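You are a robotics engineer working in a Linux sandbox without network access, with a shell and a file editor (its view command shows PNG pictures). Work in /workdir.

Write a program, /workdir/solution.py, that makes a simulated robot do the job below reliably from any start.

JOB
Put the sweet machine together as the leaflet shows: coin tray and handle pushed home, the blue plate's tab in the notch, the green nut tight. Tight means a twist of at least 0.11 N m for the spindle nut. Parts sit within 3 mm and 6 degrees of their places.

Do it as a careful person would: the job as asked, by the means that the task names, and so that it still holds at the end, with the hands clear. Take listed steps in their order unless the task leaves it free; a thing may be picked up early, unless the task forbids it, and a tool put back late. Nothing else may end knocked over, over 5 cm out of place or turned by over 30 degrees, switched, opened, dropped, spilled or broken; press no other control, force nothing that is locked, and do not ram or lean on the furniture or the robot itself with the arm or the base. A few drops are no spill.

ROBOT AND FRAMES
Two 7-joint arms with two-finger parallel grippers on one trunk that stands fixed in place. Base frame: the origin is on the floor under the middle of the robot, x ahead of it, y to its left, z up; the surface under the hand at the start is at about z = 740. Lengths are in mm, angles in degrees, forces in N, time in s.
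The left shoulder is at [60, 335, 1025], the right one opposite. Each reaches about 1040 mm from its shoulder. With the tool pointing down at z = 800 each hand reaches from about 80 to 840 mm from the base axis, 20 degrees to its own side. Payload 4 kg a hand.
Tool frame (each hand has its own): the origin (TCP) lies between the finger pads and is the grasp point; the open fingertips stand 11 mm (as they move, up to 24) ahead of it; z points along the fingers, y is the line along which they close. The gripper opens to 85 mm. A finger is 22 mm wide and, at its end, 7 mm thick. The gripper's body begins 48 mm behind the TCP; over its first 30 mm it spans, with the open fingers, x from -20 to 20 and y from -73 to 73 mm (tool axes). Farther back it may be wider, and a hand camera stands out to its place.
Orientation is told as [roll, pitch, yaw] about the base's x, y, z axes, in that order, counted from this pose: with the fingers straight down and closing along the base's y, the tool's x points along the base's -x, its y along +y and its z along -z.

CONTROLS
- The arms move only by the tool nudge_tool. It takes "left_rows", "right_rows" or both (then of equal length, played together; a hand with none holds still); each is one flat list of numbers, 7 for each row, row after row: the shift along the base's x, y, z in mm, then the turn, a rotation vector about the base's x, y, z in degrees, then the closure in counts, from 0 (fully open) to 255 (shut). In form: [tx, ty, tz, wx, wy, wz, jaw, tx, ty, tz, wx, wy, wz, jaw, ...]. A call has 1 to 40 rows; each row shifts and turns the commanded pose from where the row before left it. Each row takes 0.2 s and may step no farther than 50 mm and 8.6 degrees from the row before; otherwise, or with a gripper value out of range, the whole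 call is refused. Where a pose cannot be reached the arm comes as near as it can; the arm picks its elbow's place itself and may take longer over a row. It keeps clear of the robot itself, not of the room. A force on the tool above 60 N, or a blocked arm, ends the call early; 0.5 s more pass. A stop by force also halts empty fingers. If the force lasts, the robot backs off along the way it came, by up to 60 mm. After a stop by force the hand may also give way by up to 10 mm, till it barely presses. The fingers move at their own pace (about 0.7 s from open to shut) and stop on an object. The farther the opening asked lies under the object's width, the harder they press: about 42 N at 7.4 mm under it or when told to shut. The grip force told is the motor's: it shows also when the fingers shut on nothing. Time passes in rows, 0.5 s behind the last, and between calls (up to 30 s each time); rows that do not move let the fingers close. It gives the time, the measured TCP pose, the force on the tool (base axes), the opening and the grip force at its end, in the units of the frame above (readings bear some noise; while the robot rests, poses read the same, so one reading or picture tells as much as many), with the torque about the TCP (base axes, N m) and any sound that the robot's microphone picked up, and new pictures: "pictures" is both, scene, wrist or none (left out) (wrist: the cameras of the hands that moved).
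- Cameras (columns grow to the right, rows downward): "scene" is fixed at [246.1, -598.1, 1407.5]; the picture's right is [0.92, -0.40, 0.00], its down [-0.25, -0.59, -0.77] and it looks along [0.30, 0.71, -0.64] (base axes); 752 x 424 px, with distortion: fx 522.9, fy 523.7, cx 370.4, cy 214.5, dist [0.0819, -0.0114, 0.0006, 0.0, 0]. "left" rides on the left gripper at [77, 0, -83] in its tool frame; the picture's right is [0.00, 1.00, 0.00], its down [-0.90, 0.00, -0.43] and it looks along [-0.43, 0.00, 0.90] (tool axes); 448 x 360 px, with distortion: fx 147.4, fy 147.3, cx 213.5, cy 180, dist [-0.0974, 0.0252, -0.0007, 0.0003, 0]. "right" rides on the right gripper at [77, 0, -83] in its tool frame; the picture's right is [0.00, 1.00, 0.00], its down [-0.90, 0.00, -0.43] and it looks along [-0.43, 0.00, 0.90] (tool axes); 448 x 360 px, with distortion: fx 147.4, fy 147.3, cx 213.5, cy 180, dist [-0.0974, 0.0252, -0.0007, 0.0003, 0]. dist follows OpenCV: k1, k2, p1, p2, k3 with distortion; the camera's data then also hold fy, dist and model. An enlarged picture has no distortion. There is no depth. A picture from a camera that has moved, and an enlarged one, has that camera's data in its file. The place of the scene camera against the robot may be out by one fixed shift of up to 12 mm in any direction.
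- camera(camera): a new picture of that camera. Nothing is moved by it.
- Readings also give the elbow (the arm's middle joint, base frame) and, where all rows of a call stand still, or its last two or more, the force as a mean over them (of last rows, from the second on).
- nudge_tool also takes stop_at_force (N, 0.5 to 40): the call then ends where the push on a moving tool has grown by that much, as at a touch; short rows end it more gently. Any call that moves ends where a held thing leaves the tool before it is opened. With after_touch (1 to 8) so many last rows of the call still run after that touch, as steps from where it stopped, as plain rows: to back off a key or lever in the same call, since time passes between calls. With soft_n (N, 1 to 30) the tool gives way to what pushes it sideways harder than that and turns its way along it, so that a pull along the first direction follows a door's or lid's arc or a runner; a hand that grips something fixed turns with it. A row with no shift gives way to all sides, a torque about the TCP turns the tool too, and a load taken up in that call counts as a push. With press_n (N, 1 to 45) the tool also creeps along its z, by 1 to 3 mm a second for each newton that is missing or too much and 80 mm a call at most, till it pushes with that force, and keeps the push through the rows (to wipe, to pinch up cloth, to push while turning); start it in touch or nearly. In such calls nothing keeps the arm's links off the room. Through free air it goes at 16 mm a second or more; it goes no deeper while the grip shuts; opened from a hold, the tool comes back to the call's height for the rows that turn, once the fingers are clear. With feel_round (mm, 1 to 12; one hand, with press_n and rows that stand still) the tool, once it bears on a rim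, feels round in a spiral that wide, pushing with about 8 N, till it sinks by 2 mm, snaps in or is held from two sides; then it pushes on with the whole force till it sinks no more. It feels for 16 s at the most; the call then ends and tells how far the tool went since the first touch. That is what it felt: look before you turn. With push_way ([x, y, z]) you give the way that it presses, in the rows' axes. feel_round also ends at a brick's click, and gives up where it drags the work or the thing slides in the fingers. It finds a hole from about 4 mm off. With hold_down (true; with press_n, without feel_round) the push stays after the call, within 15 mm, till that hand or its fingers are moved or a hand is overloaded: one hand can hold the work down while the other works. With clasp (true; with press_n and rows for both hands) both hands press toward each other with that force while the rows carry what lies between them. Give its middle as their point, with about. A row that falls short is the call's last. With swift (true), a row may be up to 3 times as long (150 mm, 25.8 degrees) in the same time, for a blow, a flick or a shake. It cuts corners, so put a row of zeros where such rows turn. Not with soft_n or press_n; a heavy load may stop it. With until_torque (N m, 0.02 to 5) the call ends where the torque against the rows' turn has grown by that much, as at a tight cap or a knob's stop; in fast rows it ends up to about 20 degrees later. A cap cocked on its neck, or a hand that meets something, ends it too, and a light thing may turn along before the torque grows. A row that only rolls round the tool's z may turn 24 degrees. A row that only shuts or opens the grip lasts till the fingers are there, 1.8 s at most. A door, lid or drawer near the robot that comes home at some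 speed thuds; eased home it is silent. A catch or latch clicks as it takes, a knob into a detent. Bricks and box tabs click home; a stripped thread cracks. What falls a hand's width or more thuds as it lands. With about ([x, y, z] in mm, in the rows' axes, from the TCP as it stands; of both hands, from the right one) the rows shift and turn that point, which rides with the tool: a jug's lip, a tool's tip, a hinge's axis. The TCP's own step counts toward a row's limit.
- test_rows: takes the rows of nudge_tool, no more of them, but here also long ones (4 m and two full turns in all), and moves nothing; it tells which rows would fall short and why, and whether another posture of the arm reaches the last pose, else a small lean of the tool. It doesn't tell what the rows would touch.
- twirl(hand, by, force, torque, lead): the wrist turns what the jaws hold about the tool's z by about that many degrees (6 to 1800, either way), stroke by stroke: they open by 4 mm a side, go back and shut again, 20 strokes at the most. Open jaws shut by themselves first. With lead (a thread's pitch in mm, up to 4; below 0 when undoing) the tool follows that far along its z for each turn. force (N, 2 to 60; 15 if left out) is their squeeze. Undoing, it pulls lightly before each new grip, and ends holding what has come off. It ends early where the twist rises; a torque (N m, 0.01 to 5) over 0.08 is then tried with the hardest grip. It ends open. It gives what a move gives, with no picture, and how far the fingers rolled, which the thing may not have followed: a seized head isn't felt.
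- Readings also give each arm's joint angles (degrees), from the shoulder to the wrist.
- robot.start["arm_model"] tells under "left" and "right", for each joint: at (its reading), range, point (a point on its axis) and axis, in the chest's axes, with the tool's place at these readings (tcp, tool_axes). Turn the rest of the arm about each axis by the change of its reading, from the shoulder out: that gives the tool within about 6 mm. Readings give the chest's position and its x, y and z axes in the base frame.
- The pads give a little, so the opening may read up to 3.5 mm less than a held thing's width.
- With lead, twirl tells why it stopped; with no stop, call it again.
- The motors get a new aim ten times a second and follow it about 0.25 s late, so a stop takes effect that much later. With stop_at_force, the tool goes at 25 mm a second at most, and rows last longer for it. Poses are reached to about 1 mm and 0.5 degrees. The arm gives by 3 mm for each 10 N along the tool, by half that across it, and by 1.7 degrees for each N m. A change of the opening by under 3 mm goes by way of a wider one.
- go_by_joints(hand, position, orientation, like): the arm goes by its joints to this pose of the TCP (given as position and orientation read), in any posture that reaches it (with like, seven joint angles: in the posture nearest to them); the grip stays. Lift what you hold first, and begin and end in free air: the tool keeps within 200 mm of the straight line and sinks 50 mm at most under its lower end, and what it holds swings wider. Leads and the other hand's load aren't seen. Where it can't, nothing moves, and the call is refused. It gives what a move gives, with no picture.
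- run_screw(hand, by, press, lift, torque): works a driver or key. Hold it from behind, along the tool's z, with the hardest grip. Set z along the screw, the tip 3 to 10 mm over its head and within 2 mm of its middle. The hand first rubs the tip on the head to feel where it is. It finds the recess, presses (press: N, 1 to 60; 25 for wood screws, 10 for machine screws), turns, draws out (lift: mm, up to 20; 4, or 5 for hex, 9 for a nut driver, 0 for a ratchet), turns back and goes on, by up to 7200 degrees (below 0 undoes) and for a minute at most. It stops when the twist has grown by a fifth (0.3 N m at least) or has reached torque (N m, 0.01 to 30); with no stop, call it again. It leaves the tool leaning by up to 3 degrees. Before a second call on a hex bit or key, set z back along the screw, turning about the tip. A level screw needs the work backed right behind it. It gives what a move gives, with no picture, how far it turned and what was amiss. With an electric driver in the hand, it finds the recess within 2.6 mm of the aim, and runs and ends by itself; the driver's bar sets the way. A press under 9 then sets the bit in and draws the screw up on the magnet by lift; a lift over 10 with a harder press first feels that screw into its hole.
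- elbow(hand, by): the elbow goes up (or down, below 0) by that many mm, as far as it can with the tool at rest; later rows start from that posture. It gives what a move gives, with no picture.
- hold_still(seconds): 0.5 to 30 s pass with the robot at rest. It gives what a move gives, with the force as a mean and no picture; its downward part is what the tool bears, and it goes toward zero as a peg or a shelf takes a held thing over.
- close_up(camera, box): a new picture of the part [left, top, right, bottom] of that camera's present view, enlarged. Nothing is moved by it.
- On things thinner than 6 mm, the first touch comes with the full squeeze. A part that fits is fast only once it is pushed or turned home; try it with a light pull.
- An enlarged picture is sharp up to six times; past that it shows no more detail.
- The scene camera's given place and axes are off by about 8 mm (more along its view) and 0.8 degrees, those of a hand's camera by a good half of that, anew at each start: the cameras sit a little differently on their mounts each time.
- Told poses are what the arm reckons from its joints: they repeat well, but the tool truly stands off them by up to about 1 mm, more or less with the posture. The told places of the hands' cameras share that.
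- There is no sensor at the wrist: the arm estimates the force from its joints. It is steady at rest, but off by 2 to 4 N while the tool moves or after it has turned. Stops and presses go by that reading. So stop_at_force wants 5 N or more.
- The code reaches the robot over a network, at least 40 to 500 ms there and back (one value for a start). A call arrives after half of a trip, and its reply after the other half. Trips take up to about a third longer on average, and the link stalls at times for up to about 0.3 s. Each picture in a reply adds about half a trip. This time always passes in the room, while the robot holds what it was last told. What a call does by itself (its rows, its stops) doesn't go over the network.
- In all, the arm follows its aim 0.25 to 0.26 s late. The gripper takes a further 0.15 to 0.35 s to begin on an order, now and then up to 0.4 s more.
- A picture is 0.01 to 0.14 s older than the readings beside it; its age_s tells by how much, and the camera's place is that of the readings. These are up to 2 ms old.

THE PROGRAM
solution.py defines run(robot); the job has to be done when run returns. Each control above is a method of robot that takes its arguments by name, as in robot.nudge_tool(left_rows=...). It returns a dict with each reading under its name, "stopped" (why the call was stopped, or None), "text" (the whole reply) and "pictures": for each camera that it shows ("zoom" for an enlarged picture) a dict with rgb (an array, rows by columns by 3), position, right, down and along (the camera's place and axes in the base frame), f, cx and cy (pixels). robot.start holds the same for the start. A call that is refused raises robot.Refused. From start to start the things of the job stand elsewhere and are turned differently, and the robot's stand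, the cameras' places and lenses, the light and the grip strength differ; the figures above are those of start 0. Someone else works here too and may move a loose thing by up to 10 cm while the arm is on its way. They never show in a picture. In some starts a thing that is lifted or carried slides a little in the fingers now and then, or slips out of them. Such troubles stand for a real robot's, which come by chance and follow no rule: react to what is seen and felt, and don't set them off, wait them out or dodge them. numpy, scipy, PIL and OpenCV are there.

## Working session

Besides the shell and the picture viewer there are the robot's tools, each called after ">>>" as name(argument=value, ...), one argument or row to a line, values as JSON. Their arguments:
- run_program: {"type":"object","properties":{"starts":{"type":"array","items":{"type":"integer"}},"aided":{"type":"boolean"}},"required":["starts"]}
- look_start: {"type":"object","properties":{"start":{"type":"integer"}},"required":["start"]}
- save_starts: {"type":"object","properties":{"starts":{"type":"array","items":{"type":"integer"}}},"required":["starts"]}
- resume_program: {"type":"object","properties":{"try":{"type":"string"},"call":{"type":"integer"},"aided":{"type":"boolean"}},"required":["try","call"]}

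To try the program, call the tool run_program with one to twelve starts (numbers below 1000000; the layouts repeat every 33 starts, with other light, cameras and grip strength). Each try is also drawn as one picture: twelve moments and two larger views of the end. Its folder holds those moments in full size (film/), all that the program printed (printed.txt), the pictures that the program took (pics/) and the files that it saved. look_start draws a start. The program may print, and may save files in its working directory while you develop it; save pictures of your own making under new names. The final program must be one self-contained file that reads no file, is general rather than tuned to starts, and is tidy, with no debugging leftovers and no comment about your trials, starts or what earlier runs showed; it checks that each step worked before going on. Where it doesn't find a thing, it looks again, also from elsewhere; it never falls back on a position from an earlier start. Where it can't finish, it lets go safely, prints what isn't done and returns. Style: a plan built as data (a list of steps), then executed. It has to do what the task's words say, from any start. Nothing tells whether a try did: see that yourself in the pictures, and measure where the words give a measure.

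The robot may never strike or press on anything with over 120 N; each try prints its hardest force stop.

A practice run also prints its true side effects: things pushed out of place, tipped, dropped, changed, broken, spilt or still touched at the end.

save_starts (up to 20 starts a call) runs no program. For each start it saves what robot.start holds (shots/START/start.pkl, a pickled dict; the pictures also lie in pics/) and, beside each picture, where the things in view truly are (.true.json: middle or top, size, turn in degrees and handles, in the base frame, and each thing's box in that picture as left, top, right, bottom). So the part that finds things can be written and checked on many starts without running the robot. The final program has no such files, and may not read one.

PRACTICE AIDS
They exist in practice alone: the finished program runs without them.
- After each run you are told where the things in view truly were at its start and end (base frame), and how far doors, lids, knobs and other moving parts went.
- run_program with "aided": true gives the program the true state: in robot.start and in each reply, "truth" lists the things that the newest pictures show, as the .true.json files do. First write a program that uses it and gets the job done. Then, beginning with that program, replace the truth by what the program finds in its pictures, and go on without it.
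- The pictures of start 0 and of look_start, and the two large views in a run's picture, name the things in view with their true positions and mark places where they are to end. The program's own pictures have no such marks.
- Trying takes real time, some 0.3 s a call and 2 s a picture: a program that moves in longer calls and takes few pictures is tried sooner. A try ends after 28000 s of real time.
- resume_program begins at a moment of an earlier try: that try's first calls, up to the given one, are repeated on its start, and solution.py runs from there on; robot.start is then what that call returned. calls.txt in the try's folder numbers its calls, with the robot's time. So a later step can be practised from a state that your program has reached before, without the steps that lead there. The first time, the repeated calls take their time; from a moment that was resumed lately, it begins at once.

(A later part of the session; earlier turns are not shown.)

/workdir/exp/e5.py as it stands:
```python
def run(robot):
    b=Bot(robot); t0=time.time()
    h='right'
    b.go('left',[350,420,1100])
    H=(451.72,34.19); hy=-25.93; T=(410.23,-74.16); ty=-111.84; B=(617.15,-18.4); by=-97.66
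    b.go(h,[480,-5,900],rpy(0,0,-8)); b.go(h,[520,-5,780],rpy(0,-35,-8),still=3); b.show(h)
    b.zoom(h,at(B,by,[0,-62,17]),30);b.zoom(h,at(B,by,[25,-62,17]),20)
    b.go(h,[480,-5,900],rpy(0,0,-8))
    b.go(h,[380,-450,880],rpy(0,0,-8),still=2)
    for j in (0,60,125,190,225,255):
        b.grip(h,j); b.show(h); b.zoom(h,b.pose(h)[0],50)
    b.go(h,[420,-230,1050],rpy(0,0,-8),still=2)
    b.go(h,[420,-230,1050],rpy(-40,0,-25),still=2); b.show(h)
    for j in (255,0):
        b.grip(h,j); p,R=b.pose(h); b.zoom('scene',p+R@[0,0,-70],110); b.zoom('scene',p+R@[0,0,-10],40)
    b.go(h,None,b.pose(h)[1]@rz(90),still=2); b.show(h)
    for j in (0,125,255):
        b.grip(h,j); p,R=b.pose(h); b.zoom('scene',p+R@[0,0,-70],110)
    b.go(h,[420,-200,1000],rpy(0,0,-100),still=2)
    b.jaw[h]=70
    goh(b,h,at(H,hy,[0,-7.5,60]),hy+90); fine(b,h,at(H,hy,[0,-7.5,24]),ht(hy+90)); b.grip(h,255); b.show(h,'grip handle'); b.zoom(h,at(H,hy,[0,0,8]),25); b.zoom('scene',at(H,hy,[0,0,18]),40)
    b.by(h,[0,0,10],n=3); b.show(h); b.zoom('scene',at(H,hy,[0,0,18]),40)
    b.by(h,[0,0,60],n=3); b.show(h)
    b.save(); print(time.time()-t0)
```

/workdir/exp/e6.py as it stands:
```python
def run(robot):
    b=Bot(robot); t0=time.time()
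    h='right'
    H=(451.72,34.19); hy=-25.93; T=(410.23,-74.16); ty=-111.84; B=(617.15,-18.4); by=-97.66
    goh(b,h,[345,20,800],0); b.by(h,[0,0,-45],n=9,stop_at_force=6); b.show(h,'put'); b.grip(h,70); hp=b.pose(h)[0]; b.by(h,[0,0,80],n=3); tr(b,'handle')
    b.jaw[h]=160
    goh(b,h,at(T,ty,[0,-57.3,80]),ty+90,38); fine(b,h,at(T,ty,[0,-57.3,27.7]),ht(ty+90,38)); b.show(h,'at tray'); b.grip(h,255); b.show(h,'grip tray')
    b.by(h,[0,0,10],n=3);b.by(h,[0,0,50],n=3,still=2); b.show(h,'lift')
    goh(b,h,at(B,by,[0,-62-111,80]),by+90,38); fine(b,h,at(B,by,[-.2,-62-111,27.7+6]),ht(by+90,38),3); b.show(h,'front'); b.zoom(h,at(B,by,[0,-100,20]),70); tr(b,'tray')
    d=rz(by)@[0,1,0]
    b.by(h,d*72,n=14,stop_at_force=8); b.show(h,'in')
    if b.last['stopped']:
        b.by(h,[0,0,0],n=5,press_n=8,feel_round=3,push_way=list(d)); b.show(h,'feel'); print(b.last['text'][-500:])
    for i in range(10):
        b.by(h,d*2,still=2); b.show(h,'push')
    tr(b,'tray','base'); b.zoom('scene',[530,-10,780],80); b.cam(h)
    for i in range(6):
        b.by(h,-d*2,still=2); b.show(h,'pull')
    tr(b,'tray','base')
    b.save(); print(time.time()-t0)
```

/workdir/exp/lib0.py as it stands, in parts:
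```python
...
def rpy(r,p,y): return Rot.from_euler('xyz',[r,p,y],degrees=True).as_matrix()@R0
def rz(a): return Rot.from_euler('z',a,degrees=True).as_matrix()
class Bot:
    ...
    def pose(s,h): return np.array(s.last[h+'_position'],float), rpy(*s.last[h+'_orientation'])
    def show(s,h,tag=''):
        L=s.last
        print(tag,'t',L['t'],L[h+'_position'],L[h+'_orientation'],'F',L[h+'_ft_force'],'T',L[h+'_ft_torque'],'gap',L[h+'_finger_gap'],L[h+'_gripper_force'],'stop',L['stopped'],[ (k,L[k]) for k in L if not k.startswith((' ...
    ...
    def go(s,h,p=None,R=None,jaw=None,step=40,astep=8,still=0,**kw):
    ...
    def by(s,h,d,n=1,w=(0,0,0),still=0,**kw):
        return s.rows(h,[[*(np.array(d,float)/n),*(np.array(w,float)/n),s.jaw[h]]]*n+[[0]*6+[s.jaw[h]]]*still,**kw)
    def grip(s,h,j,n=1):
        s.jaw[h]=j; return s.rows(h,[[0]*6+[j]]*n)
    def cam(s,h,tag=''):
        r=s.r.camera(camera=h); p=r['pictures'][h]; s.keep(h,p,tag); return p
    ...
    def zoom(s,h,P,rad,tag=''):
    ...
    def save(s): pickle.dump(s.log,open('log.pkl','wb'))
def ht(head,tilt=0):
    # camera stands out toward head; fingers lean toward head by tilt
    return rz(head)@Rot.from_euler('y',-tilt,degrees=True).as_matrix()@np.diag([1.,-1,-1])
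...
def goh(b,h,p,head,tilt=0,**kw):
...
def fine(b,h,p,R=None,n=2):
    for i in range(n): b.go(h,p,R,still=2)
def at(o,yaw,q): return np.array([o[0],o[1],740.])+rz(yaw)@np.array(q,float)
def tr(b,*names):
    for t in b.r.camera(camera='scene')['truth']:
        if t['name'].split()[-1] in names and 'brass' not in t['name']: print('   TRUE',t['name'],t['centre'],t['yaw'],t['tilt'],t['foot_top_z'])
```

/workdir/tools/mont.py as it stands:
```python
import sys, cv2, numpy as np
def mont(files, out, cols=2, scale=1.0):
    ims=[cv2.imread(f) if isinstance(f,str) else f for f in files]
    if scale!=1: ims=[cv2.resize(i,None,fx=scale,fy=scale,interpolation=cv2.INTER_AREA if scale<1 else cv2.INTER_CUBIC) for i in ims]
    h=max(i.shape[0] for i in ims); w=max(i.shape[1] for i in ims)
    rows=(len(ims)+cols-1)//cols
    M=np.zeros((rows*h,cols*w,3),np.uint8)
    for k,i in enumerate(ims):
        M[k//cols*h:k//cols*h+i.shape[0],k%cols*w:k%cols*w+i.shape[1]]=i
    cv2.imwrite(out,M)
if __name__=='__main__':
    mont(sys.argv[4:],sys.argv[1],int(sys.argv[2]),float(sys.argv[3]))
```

View /workdir/tmp/a.png

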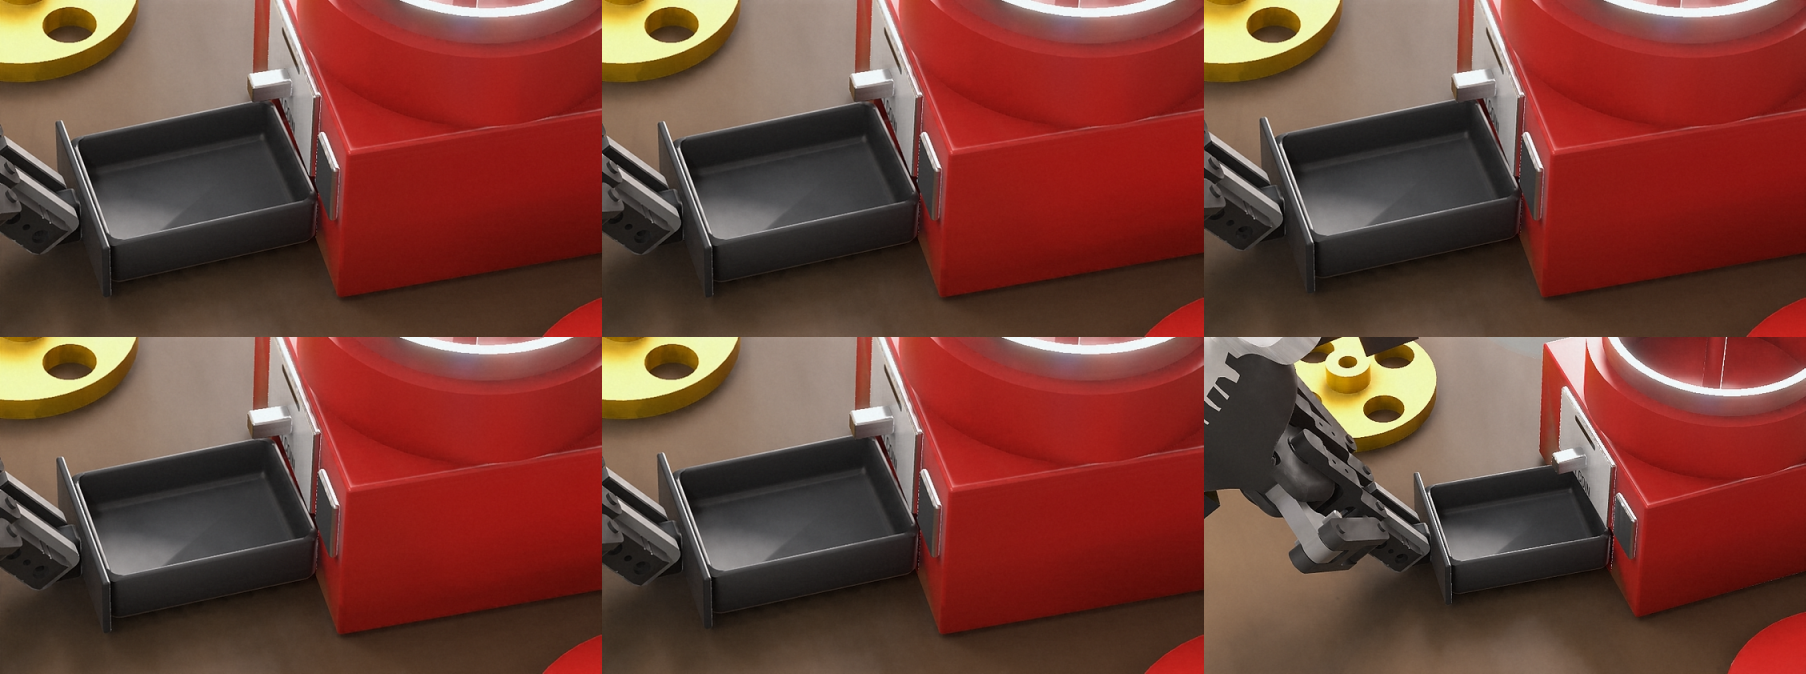

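```bash
cd /workdir && cat > exp/e7.py <<'EOF'
def run(robot):
    b=Bot(robot); t0=time.time()
    h='right'
    b.go('left',[350,420,1100])
    H=(451.72,34.19); hy=-25.93; T=(410.23,-74.16); ty=-111.84; B=(617.15,-18.4); by=-97.66
    b.jaw[h]=160
    goh(b,h,[400,-150,1000],60); goh(b,h,at(T,ty,[0,-57.3,120]),ty+90,38); fine(b,h,at(T,ty,[0,-57.3,27.7]),ht(ty+90,38)); b.show(h,'at tray'); b.grip(h,255); b.show(h,'grip tray')
    b.by(h,[0,0,10],n=3);b.by(h,[0,0,50],n=3,still=2); b.show(h,'lift')
    goh(b,h,at(B,by,[0,-62-111,80]),by+90,38)
    d=rz(by)@[0,1,0]
    def rel(): print('    rel',(rz(-by)@(b.pose(h)[0]-at(B,by,[0,0,27.7]))).round(2))
    for dx,dz in ((0,7.5),(0.5,7.5),(-.5,7.5),(0,6.5),(0,8.5)):
        fine(b,h,at(B,by,[dx,-62-111,27.7+dz]),ht(by+90,38),3); b.show(h,'front'); rel(); tr(b,'tray','base','handle')
        b.by(h,d*30,n=10,stop_at_force=6); b.show(h,'in'); rel(); tr(b,'tray','base')
        if not b.last['stopped']: break
    b.by(h,d*40,n=10,stop_at_force=8); b.show(h,'in2')
    for i in range(12):
        b.by(h,d*2,still=2); b.show(h,'push'); rel(); tr(b,'tray','base')
    b.zoom('scene',[530,-10,780],80); b.cam(h)
    for i in range(6):
        b.by(h,-d*2,still=2); b.show(h,'pull'); rel()
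    tr(b,'tray','base')
    b.save(); print(time.time()-t0)
EOF
cat exp/lib0.py exp/e7.py > solution.py
```

```text
(no output)
```

>>> run_program(
  starts=[0],
  aided=true,
)

```text
start 0: the program ran to its end; ended at 72 s after 73 calls; force stops 0; side effects: sweets drawer is still touched; picture: runs/010_start0/film.png
truly, at the start (base frame, mm): sweet machine base middle [608.0, -18.0, 813.0], turned -98.0 degrees; coin tray middle [410.0, -74.0, 753.0], turned -112.0 degrees; wing handle middle [452.0, 34.0, 748.0], turned -26.0 degrees; drive gear middle [385.0, 124.0, 749.0], turned -126.0 degrees; pocket wheel middle [512.0, 133.0, 751.0], turned -75.0 degrees; cover plate middle [510.0, -204.0, 747.0], turned -109.0 degrees; sweet machine globe middle [656.0, 162.0, 790.0], turned -91.0 degrees; sweet machine lid middle [636.0, -172.0, 761.0], turned -178.0 degrees; spindle nut middle [427.0, -208.0, 748.0], turned -76.0 degrees; square post middle [540.0, 280.0, 841.0], turned -90.0 degrees; square post middle [620.0, 280.0, 841.0], turned -90.0 degrees; brass thumb nut middle [435.0, 250.0, 748.0], turned 90.0 degrees; brass thumb nut middle [400.0, 310.0, 748.0], turned 90.0 degrees; post block middle [580.0, 280.0, 754.0], turned -90.0 degrees; small soy sauce bottle middle [585.0, -360.0, 801.0], turned 3.0 degrees; peg hook middle [467.0, 451.0, 769.0], turned -90.0 degrees
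truly, at the end (base frame, mm): sweet machine base middle [634.0, -18.0, 813.0], turned -94.0 degrees; coin tray middle [527.0, -7.0, 761.0], turned -99.0 degrees; wing handle middle [454.0, 37.0, 748.0], turned -21.0 degrees; drive gear middle [385.0, 124.0, 749.0], turned -126.0 degrees; pocket wheel middle [512.0, 133.0, 751.0], turned -75.0 degrees; cover plate middle [510.0, -204.0, 747.0], turned -109.0 degrees; sweet machine globe middle [656.0, 162.0, 790.0], turned -91.0 degrees; sweet machine lid middle [636.0, -172.0, 761.0], turned -178.0 degrees; spindle nut middle [427.0, -208.0, 748.0], turned -76.0 degrees; brass thumb nut middle [435.0, 250.0, 748.0], turned 90.0 degrees; square post middle [540.0, 280.0, 841.0], turned -90.0 degrees; post block middle [580.0, 280.0, 754.0], turned -90.0 degrees; brass thumb nut middle [400.0, 310.0, 748.0], turned 90.0 degrees; square post middle [620.0, 280.0, 841.0], turned -90.0 degrees; peg hook middle [467.0, 451.0, 769.0], turned -90.0 degrees; peg hook middle [467.0, 517.0, 769.0], turned -90.0 degrees
-0.5] T [0.4, 0.2, -0.15] gap 10.3 41.6 stop None []
    rel [  -0.75 -149.69    7.4 ]
   TRUE sweet machine base [627.0, -17.0, 813.0] -98.0 0 [740.0, 885.0]
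   TRUE coin tray [526.0, -7.0, 760.0] -100.0 2 [746.0, 774.0]
push t 60.9 [470.6, 1.6, 775.2] [0.3, 37.6, 172.2] F [-10.3, -0.9, -0.4] T [0.26, 0.05, -0.23] gap 10.3 41.8 stop None []
    rel [  -0.29 -147.91    7.5 ]
   TRUE sweet machine base [629.0, -17.0, 813.0] -97.0 0 [740.0, 885.0]
   TRUE coin tray [528.0, -8.0, 760.0] -100.0 2 [746.0, 774.0]
push t 62.1 [472.5, 1.6, 775.5] [0.3, 37.6, 172.1] F [-10.5, -0.8, 0.7] T [0.23, 0.18, -0.46] gap 10.3 42.3 stop None []
    rel [  -0.54 -146.03    7.8 ]
   TRUE sweet machine base [630.0, -17.0, 813.0] -96.0 0 [740.0, 885.0]
   TRUE coin tray [529.0, -8.0, 760.0] -100.0 2 [746.0, 774.0]
push t 63.3 [475.2, 0.9, 775.8] [0.3, 37.6, 172.1] F [-10.9, -0.4, 0.8] T [0.14, 0.1, -0.45] gap 10.3 41.5 stop None []
    rel [  -0.21 -143.26    8.1 ]
   TRUE sweet machine base [632.0, -18.0, 813.0] -95.0 0 [740.0, 885.0]
   TRUE coin tray [532.0, -9.0, 760.0] -100.0 2 [746.0, 775.0]
push t 64.5 [477.2, 0.6, 775.8] [0.3, 37.6, 172.1] F [-12.9, -1.0, 0.2] T [0.25, -0.25, -0.38] gap 10.3 42.1 stop None []
    rel [  -0.18 -141.23    8.1 ]
   TRUE sweet machine base [634.0, -18.0, 813.0] -94.0 0 [740.0, 885.0]
   TRUE coin tray [534.0, -9.0, 760.0] -100.0 2 [746.0, 775.0]
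pull t 65.9 [477.1, 0.4, 775.7] [0.2, 37.7, 172.2] F [-8.1, 0.1, -1.0] T [0.14, -0.14, -0.35] gap 10.3 41.9 stop None []
    rel [ 4.0000e-02 -1.4131e+02  8.0000e+00]
pull t 67.0 [476.6, -0.4, 776.1] [0.2, 37.7, 172.3] F [-4.7, -0.1, -2.7] T [0.18, -0.15, -0.17] gap 10.3 42.0 stop None []
    rel [   0.9 -141.7    8.4]
pull t 68.2 [476.2, 0.5, 775.8] [0.1, 37.8, 172.4] F [-0.7, -0.2, -2.8] T [0.21, -0.08, -0.06] gap 10.3 41.8 stop None []
    rel [ 6.0000e-02 -1.4221e+02  8.1000e+00]
pull t 69.3 [474.5, 1.0, 775.6] [0.2, 38.0, 172.5] F [-0.1, -1.3, -1.6] T [0.31, -0.03, 0.08] gap 10.3 41.9 stop None []
    rel [  -0.21 -143.96    7.9 ]
pull t 70.5 [472.2, 1.0, 775.5] [0.2, 38.0, 172.4] F [-0.5, -1.2, -0.4] T [0.38, 0.02, 0.14] gap 10.3 41.9 stop None []
    rel [ 9.0000e-02 -1.4624e+02  7.8000e+00]
pull t 71.6 [470.1, 1.7, 776.0] [0.2, 38.0, 172.5] F [-0.8, -2.1, -0.5] T [0.47, -0.02, 0.22] gap 10.0 42.4 stop None []
    rel [  -0.32 -148.42    8.3 ]
   TRUE sweet machine base [634.0, -18.0, 813.0] -94.0 0 [740.0, 885.0]
   TRUE coin tray [527.0, -7.0, 761.0] -99.0 1 [747.0, 775.0]
64.45661997795105
```

```bash
cd /workdir && cut -c1-170 runs/010_start0/printed.txt | head -62
```

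```text
at tray t 15.8 [356.3, -52.3, 768.3] [-0.1, 37.9, 158.4] F [-1.7, 2.5, -1.6] T [-0.09, -0.5, -0.32] gap 31.6 0.0 stop None []
grip tray t 17.0 [356.4, -52.3, 768.3] [-0.1, 37.9, 158.4] F [-2.1, 2.2, -1.6] T [-0.03, -0.55, -0.3] gap 10.0 41.7 stop None []
lift t 19.7 [356.2, -52.7, 827.7] [-0.1, 37.9, 158.4] F [-2.6, 4.4, -2.9] T [-0.28, -0.62, -0.46] gap 10.0 41.5 stop None []
front t 25.2 [445.9, 5.1, 775.6] [0.3, 38.0, 172.8] F [-2.0, 3.4, -2.9] T [-0.06, -0.59, -0.48] gap 10.0 41.7 stop None []
    rel [  -0.46 -172.85    7.9 ]
   TRUE sweet machine base [620.0, -15.0, 813.0] -101.0 0 [740.0, 885.0]
   TRUE coin tray [504.0, -2.0, 760.0] -97.0 0 [747.0, 773.0]
   TRUE wing handle [452.0, 35.0, 748.0] -25.0 0 [740.0, 756.0]
in t 27.1 [457.5, 3.0, 774.7] [0.4, 38.0, 172.8] F [-1.6, 0.5, 2.2] T [-0.11, 0.09, -0.07] gap 10.0 41.7 stop stopped in row 6 (right hand): the force on the tool changed
    rel [ 7.0000e-02 -1.6108e+02  7.0000e+00]
   TRUE sweet machine base [620.0, -15.0, 813.0] -101.0 0 [740.0, 885.0]
   TRUE coin tray [515.0, -4.0, 759.0] -97.0 0 [746.0, 773.0]
front t 30.6 [444.5, 4.1, 775.2] [-0.3, 38.0, 172.3] F [-1.1, 0.0, -0.4] T [0.07, -0.17, 0.04] gap 10.0 41.1 stop None []
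    rel [   0.71 -174.11    7.5 ]
   TRUE sweet machine base [620.0, -15.0, 813.0] -101.0 0 [740.0, 885.0]
   TRUE coin tray [502.0, -3.0, 760.0] -98.0 0 [747.0, 773.0]
   TRUE wing handle [453.0, 36.0, 748.0] -21.0 0 [740.0, 756.0]
in t 32.5 [457.3, 2.3, 774.3] [-0.3, 38.0, 172.3] F [-1.7, 0.5, 3.0] T [-0.03, 0.18, -0.09] gap 10.0 41.5 stop stopped in row 6 (right hand): the force on the tool change
    rel [   0.79 -161.18    6.6 ]
   TRUE sweet machine base [620.0, -15.0, 813.0] -101.0 0 [740.0, 885.0]
   TRUE coin tray [515.0, -5.0, 759.0] -98.0 0 [746.0, 772.0]
front t 36.0 [445.9, 5.6, 775.4] [0.1, 37.9, 172.6] F [-0.3, -3.3, 0.3] T [0.3, 0.05, 0.2] gap 10.0 41.6 stop None []
    rel [  -0.96 -172.92    7.7 ]
   TRUE sweet machine base [620.0, -15.0, 813.0] -101.0 0 [740.0, 885.0]
   TRUE coin tray [504.0, -2.0, 760.0] -98.0 0 [747.0, 773.0]
   TRUE wing handle [453.0, 36.0, 748.0] -21.0 0 [740.0, 756.0]
in t 37.9 [457.8, 4.5, 774.8] [0.2, 38.0, 172.6] F [-1.6, 3.6, -0.8] T [-0.5, -0.07, -0.19] gap 10.0 41.9 stop stopped in row 6 (right hand): the force on the tool change
    rel [  -1.46 -160.98    7.1 ]
   TRUE sweet machine base [620.0, -15.0, 813.0] -101.0 0 [740.0, 885.0]
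   TRUE coin tray [515.0, -3.0, 759.0] -98.0 0 [746.0, 773.0]
front t 41.4 [445.6, 4.4, 774.3] [0.2, 37.9, 172.6] F [0.9, 3.2, -0.1] T [-0.38, 0.13, -0.09] gap 10.0 41.5 stop None []
    rel [   0.27 -173.06    6.6 ]
   TRUE sweet machine base [620.0, -15.0, 813.0] -101.0 0 [740.0, 885.0]
   TRUE coin tray [503.0, -3.0, 759.0] -98.0 0 [746.0, 772.0]
   TRUE wing handle [453.0, 36.0, 748.0] -21.0 0 [740.0, 756.0]
in t 43.3 [457.8, 4.2, 774.7] [0.1, 37.9, 172.6] F [-2.0, -0.6, -0.4] T [0.02, -0.16, 0.05] gap 10.0 42.1 stop stopped in row 6 (right hand): the force on the tool change
    rel [  -1.16 -160.94    7.  ]
   TRUE sweet machine base [620.0, -15.0, 813.0] -101.0 0 [740.0, 885.0]
   TRUE coin tray [515.0, -4.0, 759.0] -98.0 0 [746.0, 772.0]
front t 46.8 [445.8, 4.5, 775.9] [0.1, 37.8, 172.6] F [0.4, -0.7, -1.9] T [0.04, -0.01, -0.03] gap 10.0 42.1 stop None []
    rel [ 1.4000e-01 -1.7287e+02  8.2000e+00]
   TRUE sweet machine base [620.0, -15.0, 813.0] -101.0 0 [740.0, 885.0]
   TRUE coin tray [503.0, -3.0, 761.0] -98.0 0 [747.0, 774.0]
   TRUE wing handle [454.0, 36.0, 748.0] -22.0 0 [740.0, 756.0]
in t 48.7 [457.9, 4.1, 775.5] [0.2, 37.9, 172.6] F [-1.1, 1.7, 1.3] T [-0.24, -0.05, -0.17] gap 10.0 41.8 stop stopped in row 6 (right hand): the force on the tool change
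    rel [  -1.07 -160.83    7.8 ]
   TRUE sweet machine base [620.0, -15.0, 813.0] -101.0 0 [740.0, 885.0]
   TRUE coin tray [515.0, -3.0, 760.0] -98.0 0 [747.0, 773.0]
in2 t 50.0 [458.2, 4.0, 775.7] [0.1, 37.6, 172.4] F [0.5, -1.2, -1.2] T [0.18, 0.06, 0.11] gap 10.0 41.4 stop stopped in row 3 (right hand): the force on the tool changed
push t 51.1 [459.1, 3.5, 776.1] [0.2, 37.8, 172.4] F [-1.6, -1.0, -1.6] T [0.25, 0.24, 0.1] gap 10.0 41.5 stop None []
    rel [  -0.64 -159.56    8.4 ]
   TRUE sweet machine base [621.0, -15.0, 813.0] -101.0 0 [740.0, 885.0]
   TRUE coin tray [517.0, -5.0, 761.0] -99.0 1 [747.0, 774.0]
push t 52.3 [459.2, 3.8, 776.0] [0.2, 37.8, 172.3] F [-5.2, -0.6, -0.6] T [0.16, 0.14, -0.1] gap 10.0 41.9 stop None []
    rel [  -0.95 -159.5     8.3 ]
   TRUE sweet machine base [621.0, -15.0, 813.0] -101.0 0 [740.0, 885.0]
   TRUE coin tray [517.0, -5.0, 761.0] -99.0 1 [747.0, 774.0]
push t 53.5 [459.6, 3.8, 775.8] [0.3, 37.8, 172.2] F [-8.8, 0.2, 0.3] T [0.07, 0.04, -0.2] gap 10.0 41.3 stop None []
    rel [  -1.  -159.1    8.1]
   TRUE sweet machine base [621.0, -15.0, 813.0] -101.0 0 [740.0, 885.0]
   TRUE coin tray [517.0, -5.0, 760.0] -99.0 1 [747.0, 774.0]
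push t 54.8 [460.8, 3.4, 776.3] [0.2, 37.6, 172.2] F [-10.5, 0.7, -0.2] T [0.12, 0.05, -0.24] gap 10.0 41.5 stop None []
```

```bash
cd /workdir && python3 - <<'EOF'
s=open('exp/e7.py').read()
s=s.replace("goh(b,h,at(B,by,[0,-62-111,80]),by+90,38)","goh(b,h,at(B,by,[0,-62-135,80]),by+90,38); b.go(h,at(B,by,[0,-62-135,46])); b.go(h,at(B,by,[0,-62-111,46]))")
s=s.replace("    b.jaw[h]=160\n    goh(b,h,[400,-150,1000],60);","""    b.jaw[h]=70
    goh(b,h,at(H,hy,[0,-7.5,160]),hy+90); fine(b,h,at(H,hy,[0,-7.5,24]),ht(hy+90)); b.grip(h,255); b.by(h,[0,0,10],n=3); b.by(h,[0,0,60],n=3)
    goh(b,h,[330,-150,820],0); b.go(h,[330,-150,765]);  b.grip(h,70); b.by(h,[0,0,80],n=3); b.show(h,'put'); tr(b,'handle'); b.jaw[h]=160
   """)
s=s.replace("rel(); tr(b,'tray','base')\n    b.zoom","rel()\n    tr(b,'tray','base'); b.zoom")
open('exp/e7.py','w').write(s)
EOF
cat exp/lib0.py exp/e7.py > solution.py
```

```text
(no output)
```

>>> run_program(
  starts=[0],
  aided=true,
)

```text
start 0: the program ran to its end; ended at 75 s after 62 calls; force stops 0; side effects: sweets drawer is still touched; picture: runs/011_start0/film.png
truly, at the start (base frame, mm): sweet machine base middle [608.0, -18.0, 813.0], turned -98.0 degrees; coin tray middle [410.0, -74.0, 753.0], turned -112.0 degrees; wing handle middle [452.0, 34.0, 748.0], turned -26.0 degrees; drive gear middle [385.0, 124.0, 749.0], turned -126.0 degrees; pocket wheel middle [512.0, 133.0, 751.0], turned -75.0 degrees; cover plate middle [510.0, -204.0, 747.0], turned -109.0 degrees; sweet machine globe middle [656.0, 162.0, 790.0], turned -91.0 degrees; sweet machine lid middle [636.0, -172.0, 761.0], turned -178.0 degrees; spindle nut middle [427.0, -208.0, 748.0], turned -76.0 degrees; square post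 middle [540.0, 280.0, 841.0], turned -90.0 degrees; square post middle [620.0, 280.0, 841.0], turned -90.0 degrees; brass thumb nut middle [435.0, 250.0, 748.0], turned 90.0 degrees; brass thumb nut middle [400.0, 310.0, 748.0], turned 90.0 degrees; post block middle [580.0, 280.0, 754.0], turned -90.0 degrees; small soy sauce bottle middle [585.0, -360.0, 801.0], turned 3.0 degrees; peg hook middle [467.0, 451.0, 769.0], turned -90.0 degrees
truly, at the end (base frame, mm): sweet machine base middle [614.0, -18.0, 813.0], turned -98.0 degrees; coin tray middle [585.0, -14.0, 761.0], turned -98.0 degrees; wing handle middle [337.0, -151.0, 748.0], turned -90.0 degrees; drive gear middle [385.0, 124.0, 749.0], turned -126.0 degrees; pocket wheel middle [512.0, 133.0, 751.0], turned -75.0 degrees; cover plate middle [510.0, -204.0, 747.0], turned -109.0 degrees; sweet machine globe middle [656.0, 162.0, 790.0], turned -91.0 degrees; sweet machine lid middle [636.0, -172.0, 761.0], turned -178.0 degrees; spindle nut middle [427.0, -208.0, 748.0], turned -76.0 degrees; brass thumb nut middle [435.0, 250.0, 748.0], turned 90.0 degrees; square post middle [540.0, 280.0, 841.0], turned -90.0 degrees; post block middle [580.0, 280.0, 754.0], turned -90.0 degrees; square post middle [620.0, 280.0, 841.0], turned -90.0 degrees; sweet machine leaflet middle [849.0, -16.0, 953.0], turned -90.0 degrees; brass thumb nut middle [400.0, 310.0, 748.0], turned 90.0 degrees; small soy sauce bottle middle [585.0, -360.0, 801.0], turned 3.0 degrees
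, -0.02] gap 10.0 41.7 stop None []
    rel [ -0.3  -93.83   7.4 ]
push t 59.5 [525.1, -5.8, 774.7] [-0.1, 38.0, 172.5] F [-2.9, 0.5, -0.3] T [-0.04, -0.07, 0.08] gap 10.0 42.2 stop None []
    rel [ -0.22 -92.91   7.  ]
push t 60.6 [525.2, -5.6, 774.6] [0.0, 37.8, 172.4] F [-8.2, -0.7, 1.2] T [0.07, -0.11, 0.19] gap 10.0 41.6 stop None []
    rel [ -0.43 -92.84   6.9 ]
push t 61.7 [525.2, -5.4, 774.5] [0.1, 37.8, 172.5] F [-11.8, -0.3, 2.4] T [0.05, -0.11, 0.11] gap 10.0 41.9 stop None []
    rel [ -0.63 -92.86   6.8 ]
push t 62.9 [526.5, -5.0, 774.1] [0.1, 37.7, 172.3] F [-14.3, 1.7, 1.1] T [-0.16, -0.31, -0.1] gap 10.0 41.2 stop None []
    rel [ -1.2  -91.63   6.4 ]
push t 64.0 [530.0, -5.7, 773.8] [0.1, 37.8, 172.3] F [-10.1, 3.3, -0.4] T [-0.15, -0.18, -0.12] gap 10.0 41.7 stop None []
    rel [ -0.97 -88.07   6.1 ]
push t 65.2 [530.0, -5.7, 773.8] [0.3, 37.8, 172.4] F [-14.6, 2.3, 0.7] T [-0.22, -0.29, -0.14] gap 10.0 41.4 stop None []
    rel [ -0.97 -88.07   6.1 ]
push t 66.3 [531.6, -5.5, 774.1] [0.2, 37.7, 172.4] F [-15.5, 0.7, 0.6] T [-0.11, -0.36, -0.05] gap 10.0 41.7 stop None []
    rel [ -1.38 -86.51   6.4 ]
push t 67.5 [534.3, -5.6, 774.0] [0.2, 37.8, 172.5] F [-13.7, 1.5, -0.8] T [-0.1, -0.45, 0.03] gap 10.0 42.7 stop None []
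    rel [ -1.64 -83.82   6.3 ]
   TRUE sweet machine base [614.0, -18.0, 813.0] -98.0 0 [740.0, 885.0]
   TRUE coin tray [592.0, -13.0, 760.0] -98.0 0 [747.0, 773.0]
pull t 68.8 [534.3, -5.6, 774.0] [0.2, 37.8, 172.4] F [-10.4, 1.9, -1.8] T [-0.09, -0.45, 0.04] gap 10.0 41.9 stop None []
    rel [ -1.64 -83.82   6.3 ]
pull t 70.0 [534.2, -5.7, 774.0] [0.1, 37.9, 172.4] F [-6.1, 2.7, -2.4] T [-0.03, -0.36, 0.07] gap 10.0 41.4 stop None []
    rel [ -1.53 -83.9    6.3 ]
pull t 71.1 [533.7, -6.6, 774.2] [0.1, 37.9, 172.3] F [-3.1, 1.6, -3.4] T [-0.01, -0.33, 0.09] gap 10.0 42.0 stop None []
    rel [ -0.57 -84.28   6.5 ]
pull t 72.2 [531.9, -7.3, 774.1] [0.1, 37.9, 172.2] F [-1.6, -0.2, -1.7] T [0.06, -0.08, -0.01] gap 10.0 42.3 stop None []
    rel [  0.36 -85.97   6.4 ]
pull t 73.4 [530.5, -6.4, 775.3] [0.2, 38.1, 172.3] F [3.4, -0.6, 0.9] T [0.18, 0.67, 0.11] gap 10.0 41.9 stop None []
    rel [ -0.34 -87.48   7.6 ]
pull t 74.5 [528.2, -6.7, 775.2] [0.2, 38.2, 172.2] F [2.7, 1.3, -2.1] T [-0.24, 0.54, -0.16] gap 10.0 41.6 stop None []
    rel [  0.26 -89.72   7.5 ]
   TRUE sweet machine base [614.0, -18.0, 813.0] -98.0 0 [740.0, 885.0]
   TRUE coin tray [585.0, -14.0, 760.0] -98.0 0 [746.0, 773.0]
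46.307342529296875
```

```bash
cd /workdir && cut -c1-170 runs/011_start0/printed.txt | head -36
```

```text
put t 21.8 [330.4, -151.0, 845.9] [0.2, 0.3, 179.8] F [-4.8, 3.1, -3.0] T [-0.09, -0.99, -0.27] gap 61.6 0.1 stop None []
   TRUE wing handle [337.0, -151.0, 748.0] -90.0 0 [740.0, 756.0]
at tray t 28.0 [356.8, -52.0, 767.1] [-0.2, 37.9, 158.1] F [-2.2, 2.7, -0.8] T [0.0, -0.54, -0.32] gap 31.6 0.0 stop None []
grip tray t 29.3 [356.8, -52.0, 767.1] [-0.2, 37.9, 158.1] F [-2.8, 2.7, -1.5] T [-0.01, -0.66, -0.31] gap 10.0 41.7 stop None []
lift t 32.0 [356.5, -52.4, 827.3] [-0.2, 37.9, 158.1] F [-3.1, 2.2, -2.0] T [0.03, -0.66, -0.28] gap 10.0 41.6 stop None []
front t 38.8 [445.6, 5.1, 775.1] [0.5, 37.9, 172.7] F [-4.1, 4.4, -4.1] T [-0.21, -0.94, -0.44] gap 10.0 41.4 stop None []
    rel [  -0.42 -173.15    7.4 ]
   TRUE sweet machine base [608.0, -18.0, 813.0] -98.0 0 [740.0, 885.0]
   TRUE coin tray [503.0, -3.0, 761.0] -98.0 1 [748.0, 775.0]
   TRUE wing handle [337.0, -151.0, 748.0] -90.0 0 [740.0, 756.0]
in t 40.2 [448.8, 4.5, 774.7] [0.5, 37.9, 172.8] F [0.5, -2.5, 2.8] T [0.36, 0.35, 0.24] gap 10.0 41.7 stop stopped in row 4 (right hand): the force on the tool changed b
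    rel [  -0.26 -169.9     7.  ]
   TRUE sweet machine base [608.0, -18.0, 813.0] -98.0 0 [740.0, 885.0]
   TRUE coin tray [506.0, -3.0, 761.0] -98.0 1 [747.0, 774.0]
front t 43.7 [446.0, 3.7, 775.8] [-0.1, 38.0, 171.9] F [1.6, -1.0, 2.3] T [0.17, 0.43, 0.07] gap 10.0 41.9 stop None []
    rel [   0.91 -172.57    8.1 ]
   TRUE sweet machine base [608.0, -18.0, 813.0] -98.0 0 [740.0, 885.0]
   TRUE coin tray [503.0, -5.0, 762.0] -98.0 0 [749.0, 775.0]
   TRUE wing handle [337.0, -151.0, 748.0] -90.0 0 [740.0, 756.0]
in t 45.0 [448.4, 3.5, 775.7] [-0.1, 38.0, 171.9] F [-1.0, 1.1, -1.0] T [-0.21, -0.04, -0.17] gap 10.0 42.1 stop stopped in row 3 (right hand): the force on the tool chan
    rel [   0.79 -170.16    8.  ]
   TRUE sweet machine base [608.0, -18.0, 813.0] -98.0 0 [740.0, 885.0]
   TRUE coin tray [506.0, -5.0, 762.0] -98.0 0 [748.0, 775.0]
front t 48.5 [445.5, 4.9, 775.0] [-0.1, 38.0, 172.4] F [0.3, 1.5, -0.8] T [-0.24, -0.02, -0.25] gap 10.0 41.6 stop None []
    rel [  -0.21 -173.22    7.3 ]
   TRUE sweet machine base [608.0, -18.0, 813.0] -98.0 0 [740.0, 885.0]
   TRUE coin tray [503.0, -3.0, 761.0] -98.0 0 [748.0, 774.0]
   TRUE wing handle [337.0, -151.0, 748.0] -90.0 0 [740.0, 756.0]
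in t 51.1 [476.3, 0.5, 774.8] [-0.2, 38.0, 172.3] F [2.3, -2.7, -2.7] T [0.33, 0.49, 0.11] gap 10.0 42.0 stop None []
    rel [ 4.0000e-02 -1.4211e+02  7.1000e+00]
   TRUE sweet machine base [608.0, -18.0, 813.0] -98.0 0 [740.0, 885.0]
   TRUE coin tray [533.0, -7.0, 761.0] -98.0 0 [747.0, 774.0]
in2 t 53.7 [515.8, -4.0, 774.6] [-0.1, 38.0, 172.4] F [-1.4, 1.4, 0.8] T [-0.19, -0.06, -0.05] gap 10.0 41.7 stop None []
push t 54.9 [517.8, -4.8, 774.6] [-0.1, 38.0, 172.4] F [-3.0, 1.8, 0.8] T [-0.24, -0.23, -0.07] gap 10.0 42.3 stop None []
    rel [  -0.24 -100.28    6.9 ]
push t 56.0 [520.1, -5.0, 774.6] [-0.1, 38.0, 172.4] F [-1.9, 0.8, 2.6] T [-0.06, 0.05, -0.02] gap 10.0 42.1 stop None []
```

```bash
cd /workdir && cat > exp/e8.py <<'EOF'
def run(robot):
    b=Bot(robot); t0=time.time()
    h='right'
    B=(623.0,-19.2); by=-97.66
    d=rz(by)@[0,1,0]
    def rel(): return 'rel '+str((rz(-by)@(b.pose(h)[0]-at(B,by,[0,0,27.7]))).round(1))
    b.jaw['left']=255
    b.go('left',[620,60,1000],rpy(-25,0,60)); b.go('left',[B[0],B[1]+10,930],rpy(-25,0,0)@rz(-90),still=3); b.show('left')
    b.by('left',[0,0,-20],n=3); b.by('left',[0,0,0],n=5,press_n=30,push_way=[0,0,-1],hold_down=True); b.show('left'); tr(b,'tray','base'); b.zoom('scene',[580,-10,850],150)
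    b.by(h,[0,0,-1.5],still=2)
    for i in range(9):
        b.by(h,d*3,still=2); b.show(h,'push '+rel())
    tr(b,'tray','base'); b.zoom('scene',[550,-10,770],50)
    for i in range(10):
        b.by(h,-d*3,still=2); b.show(h,'pull '+rel())
    tr(b,'tray','base')
    b.save(); print(time.time()-t0)
EOF
cat exp/lib0.py exp/e8.py > solution.py; tail -2 runs/011_start0/calls.txt
```

```text
61 74.5 s nudge_tool
62 74.6 s camera
```

>>> resume_program(
  try="011_start0",
  call=61,
  aided=true,
)

```text
start 0: the program ran to its end; ended at 106 s after 30 calls; force stops 0; side effects: sweets base is still touched; sweets drawer is still touched; picture: runs/012_start0/film.png
truly, at the start (base frame, mm): sweet machine base middle [608.0, -18.0, 813.0], turned -98.0 degrees; coin tray middle [410.0, -74.0, 753.0], turned -112.0 degrees; wing handle middle [452.0, 34.0, 748.0], turned -26.0 degrees; drive gear middle [385.0, 124.0, 749.0], turned -126.0 degrees; pocket wheel middle [512.0, 133.0, 751.0], turned -75.0 degrees; cover plate middle [510.0, -204.0, 747.0], turned -109.0 degrees; sweet machine globe middle [656.0, 162.0, 790.0], turned -91.0 degrees; sweet machine lid middle [636.0, -172.0, 761.0], turned -178.0 degrees; spindle nut middle [427.0, -208.0, 748.0], turned -76.0 degrees; square post middle [540.0, 280.0, 841.0], turned -90.0 degrees; square post middle [620.0, 280.0, 841.0], turned -90.0 degrees; brass thumb nut middle [435.0, 250.0, 748.0], turned 90.0 degrees; brass thumb nut middle [400.0, 310.0, 748.0], turned 90.0 degrees; post block middle [580.0, 280.0, 754.0], turned -90.0 degrees; small soy sauce bottle middle [585.0, -360.0, 801.0], turned 3.0 degrees; peg hook middle [467.0, 451.0, 769.0], turned -90.0 degrees
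truly, at the end (base frame, mm): sweet machine base middle [618.0, -19.0, 813.0], turned -98.0 degrees; coin tray middle [582.0, -13.0, 760.0], turned -98.0 degrees; wing handle middle [337.0, -151.0, 748.0], turned -90.0 degrees; drive gear middle [385.0, 124.0, 749.0], turned -126.0 degrees; pocket wheel middle [512.0, 133.0, 751.0], turned -75.0 degrees; cover plate middle [510.0, -204.0, 747.0], turned -109.0 degrees; sweet machine globe middle [656.0, 162.0, 790.0], turned -91.0 degrees; sweet machine lid middle [636.0, -172.0, 761.0], turned -178.0 degrees; spindle nut middle [427.0, -208.0, 748.0], turned -76.0 degrees; sweet machine leaflet middle [849.0, -16.0, 953.0], turned -90.0 degrees; brass thumb nut middle [435.0, 250.0, 748.0], turned 90.0 degrees; square post middle [540.0, 280.0, 841.0], turned -90.0 degrees; post block middle [580.0, 280.0, 754.0], turned -90.0 degrees; square post middle [620.0, 280.0, 841.0], turned -90.0 degrees; brass thumb nut middle [400.0, 310.0, 748.0], turned 90.0 degrees; small soy sauce bottle middle [585.0, -360.0, 801.0], turned 3.0 degrees
p 10.0 42.2 stop None []
push rel [ -1.  -89.9   5.6] t 89.6 [534.0, -6.2, 773.3] [0.2, 37.5, 172.6] F [-17.9, -1.4, 5.0] T [0.02, -0.28, 0.01] gap 10.0 42.5 stop None []
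push rel [ -1.  -89.8   5.5] t 90.7 [534.1, -6.2, 773.2] [0.3, 37.5, 172.6] F [-24.1, -1.9, 5.7] T [-0.07, -0.43, -0.1] gap 10.0 41.9 stop None []
push rel [ -2.  -88.1   5.3] t 91.8 [535.9, -5.5, 773.0] [0.4, 37.2, 172.5] F [-24.8, -1.0, 7.6] T [-0.05, -0.05, -0.2] gap 10.0 41.9 stop None []
push rel [ -2.3 -87.4   5.4] t 93.0 [536.7, -5.3, 773.1] [0.2, 37.1, 172.5] F [-27.0, 0.0, 6.6] T [0.0, -0.1, -0.27] gap 10.0 41.5 stop None []
push rel [ -2.6 -85.4   5. ] t 94.1 [538.7, -5.2, 772.7] [0.3, 37.0, 172.4] F [-27.7, 0.5, 5.4] T [0.0, -0.13, -0.32] gap 10.0 41.8 stop None []
   TRUE sweet machine base [618.0, -18.0, 813.0] -98.0 0 [740.0, 885.0]
   TRUE coin tray [596.0, -13.0, 759.0] -98.0 0 [745.0, 772.0]
pull rel [ -2.6 -85.4   4.8] t 95.4 [538.7, -5.2, 772.5] [0.2, 37.0, 172.4] F [-24.1, 0.8, 4.6] T [-0.03, -0.1, -0.32] gap 10.0 41.8 stop None []
pull rel [ -2.6 -85.4   4.7] t 96.6 [538.7, -5.2, 772.4] [0.1, 37.1, 172.4] F [-18.1, 1.8, 3.6] T [-0.02, -0.01, -0.3] gap 10.0 41.6 stop None []
pull rel [ -2.6 -85.5   4.7] t 97.7 [538.6, -5.2, 772.4] [0.0, 37.1, 172.3] F [-11.9, 2.5, 2.3] T [0.01, 0.07, -0.22] gap 10.0 42.1 stop None []
pull rel [ -2.3 -85.6   4.7] t 98.8 [538.5, -5.5, 772.4] [-0.2, 37.3, 172.2] F [-6.0, 3.4, 1.2] T [-0.01, 0.08, -0.2] gap 10.0 42.1 stop None []
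pull rel [ -1.2 -85.7   5.9] t 100.0 [538.2, -6.6, 773.6] [0.1, 37.9, 172.3] F [-2.5, 1.6, 1.8] T [0.07, 0.19, -0.1] gap 10.0 42.1 stop None []
pull rel [ -0.6 -87.2   5.9] t 101.1 [536.7, -7.0, 773.6] [0.0, 38.0, 172.2] F [-1.7, 0.7, 1.8] T [-0.09, -0.2, -0.07] gap 10.0 41.7 stop None []
pull rel [ -0.5 -90.3   5.8] t 102.3 [533.6, -6.7, 773.5] [0.1, 38.0, 172.3] F [-0.5, 0.4, -0.5] T [-0.06, -0.16, -0.04] gap 10.0 41.5 stop None []
pull rel [ -0.8 -92.9   6.7] t 103.4 [531.0, -6.0, 774.4] [0.1, 38.1, 172.3] F [-1.9, -0.8, 3.8] T [0.23, 0.11, 0.04] gap 10.0 41.5 stop None []
pull rel [ -0.5 -96.2   6.2] t 104.5 [527.7, -5.9, 773.9] [0.1, 38.0, 172.3] F [-1.2, 1.8, 0.7] T [-0.04, -0.05, -0.18] gap 10.0 41.3 stop None []
pull rel [ -0.4 -99.4   5.8] t 105.7 [524.5, -5.5, 773.5] [0.1, 38.0, 172.3] F [-2.1, 0.8, 2.0] T [0.02, -0.03, -0.04] gap 10.0 42.1 stop None []
   TRUE sweet machine base [618.0, -19.0, 813.0] -98.0 0 [740.0, 885.0]
   TRUE coin tray [582.0, -13.0, 760.0] -98.0 0 [746.0, 773.0]
35.24633002281189
```

```bash
cd /workdir && cut -c1-210 runs/012_start0/printed.txt | head -20;  python3 tools/mont.py tmp/a.png 2 1 runs/012_start0/pics/*zoom*.png
```

```text
 t 79.8 [623.1, -8.6, 931.2] [-0.5, 25.0, 89.6] F [-1.1, -6.2, 2.6] T [1.23, 0.06, 0.01] gap 0.0 23.2 stop None []
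 t 82.5 [623.4, -8.4, 907.1] [-1.2, 25.7, 89.3] F [-6.4, -2.7, 27.3] T [1.27, 0.13, 0.11] gap 0.0 22.4 stop None []
   TRUE sweet machine base [614.0, -19.0, 813.0] -97.0 0 [740.0, 885.0]
   TRUE coin tray [585.0, -14.0, 760.0] -98.0 1 [746.0, 774.0]
push rel [ -0.2 -93.7   5.5] t 85.0 [530.2, -6.5, 773.2] [0.1, 37.8, 172.2] F [-1.2, 2.3, 0.3] T [-0.14, -0.15, -0.15] gap 10.0 42.3 stop None []
push rel [ -0.8 -90.4   6. ] t 86.1 [533.5, -6.4, 773.7] [0.0, 37.8, 172.1] F [-2.5, 2.3, -0.1] T [-0.26, -0.41, -0.24] gap 10.0 42.2 stop None []
push rel [ -0.9 -90.1   5.7] t 87.3 [533.8, -6.3, 773.4] [0.1, 37.7, 172.5] F [-6.8, 0.5, 1.6] T [-0.04, -0.28, 0.0] gap 10.0 41.9 stop None []
push rel [ -0.9 -90.    5.6] t 88.4 [533.9, -6.3, 773.3] [0.1, 37.6, 172.6] F [-11.7, 0.0, 3.7] T [-0.03, -0.2, 0.0] gap 10.0 42.2 stop None []
push rel [ -1.  -89.9   5.6] t 89.6 [534.0, -6.2, 773.3] [0.2, 37.5, 172.6] F [-17.9, -1.4, 5.0] T [0.02, -0.28, 0.01] gap 10.0 42.5 stop None []
push rel [ -1.  -89.8   5.5] t 90.7 [534.1, -6.2, 773.2] [0.3, 37.5, 172.6] F [-24.1, -1.9, 5.7] T [-0.07, -0.43, -0.1] gap 10.0 41.9 stop None []
push rel [ -2.  -88.1   5.3] t 91.8 [535.9, -5.5, 773.0] [0.4, 37.2, 172.5] F [-24.8, -1.0, 7.6] T [-0.05, -0.05, -0.2] gap 10.0 41.9 stop None []
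push rel [ -2.3 -87.4   5.4] t 93.0 [536.7, -5.3, 773.1] [0.2, 37.1, 172.5] F [-27.0, 0.0, 6.6] T [0.0, -0.1, -0.27] gap 10.0 41.5 stop None []
push rel [ -2.6 -85.4   5. ] t 94.1 [538.7, -5.2, 772.7] [0.3, 37.0, 172.4] F [-27.7, 0.5, 5.4] T [0.0, -0.13, -0.32] gap 10.0 41.8 stop None []
   TRUE sweet machine base [618.0, -18.0, 813.0] -98.0 0 [740.0, 885.0]
   TRUE coin tray [596.0, -13.0, 759.0] -98.0 0 [745.0, 772.0]
pull rel [ -2.6 -85.4   4.8] t 95.4 [538.7, -5.2, 772.5] [0.2, 37.0, 172.4] F [-24.1, 0.8, 4.6] T [-0.03, -0.1, -0.32] gap 10.0 41.8 stop None []
pull rel [ -2.6 -85.4   4.7] t 96.6 [538.7, -5.2, 772.4] [0.1, 37.1, 172.4] F [-18.1, 1.8, 3.6] T [-0.02, -0.01, -0.3] gap 10.0 41.6 stop None []
pull rel [ -2.6 -85.5   4.7] t 97.7 [538.6, -5.2, 772.4] [0.0, 37.1, 172.3] F [-11.9, 2.5, 2.3] T [0.01, 0.07, -0.22] gap 10.0 42.1 stop None []
pull rel [ -2.3 -85.6   4.7] t 98.8 [538.5, -5.5, 772.4] [-0.2, 37.3, 172.2] F [-6.0, 3.4, 1.2] T [-0.01, 0.08, -0.2] gap 10.0 42.1 stop None []
pull rel [ -1.2 -85.7   5.9] t 100.0 [538.2, -6.6, 773.6] [0.1, 37.9, 172.3] F [-2.5, 1.6, 1.8] T [0.07, 0.19, -0.1] gap 10.0 42.1 stop None []
```

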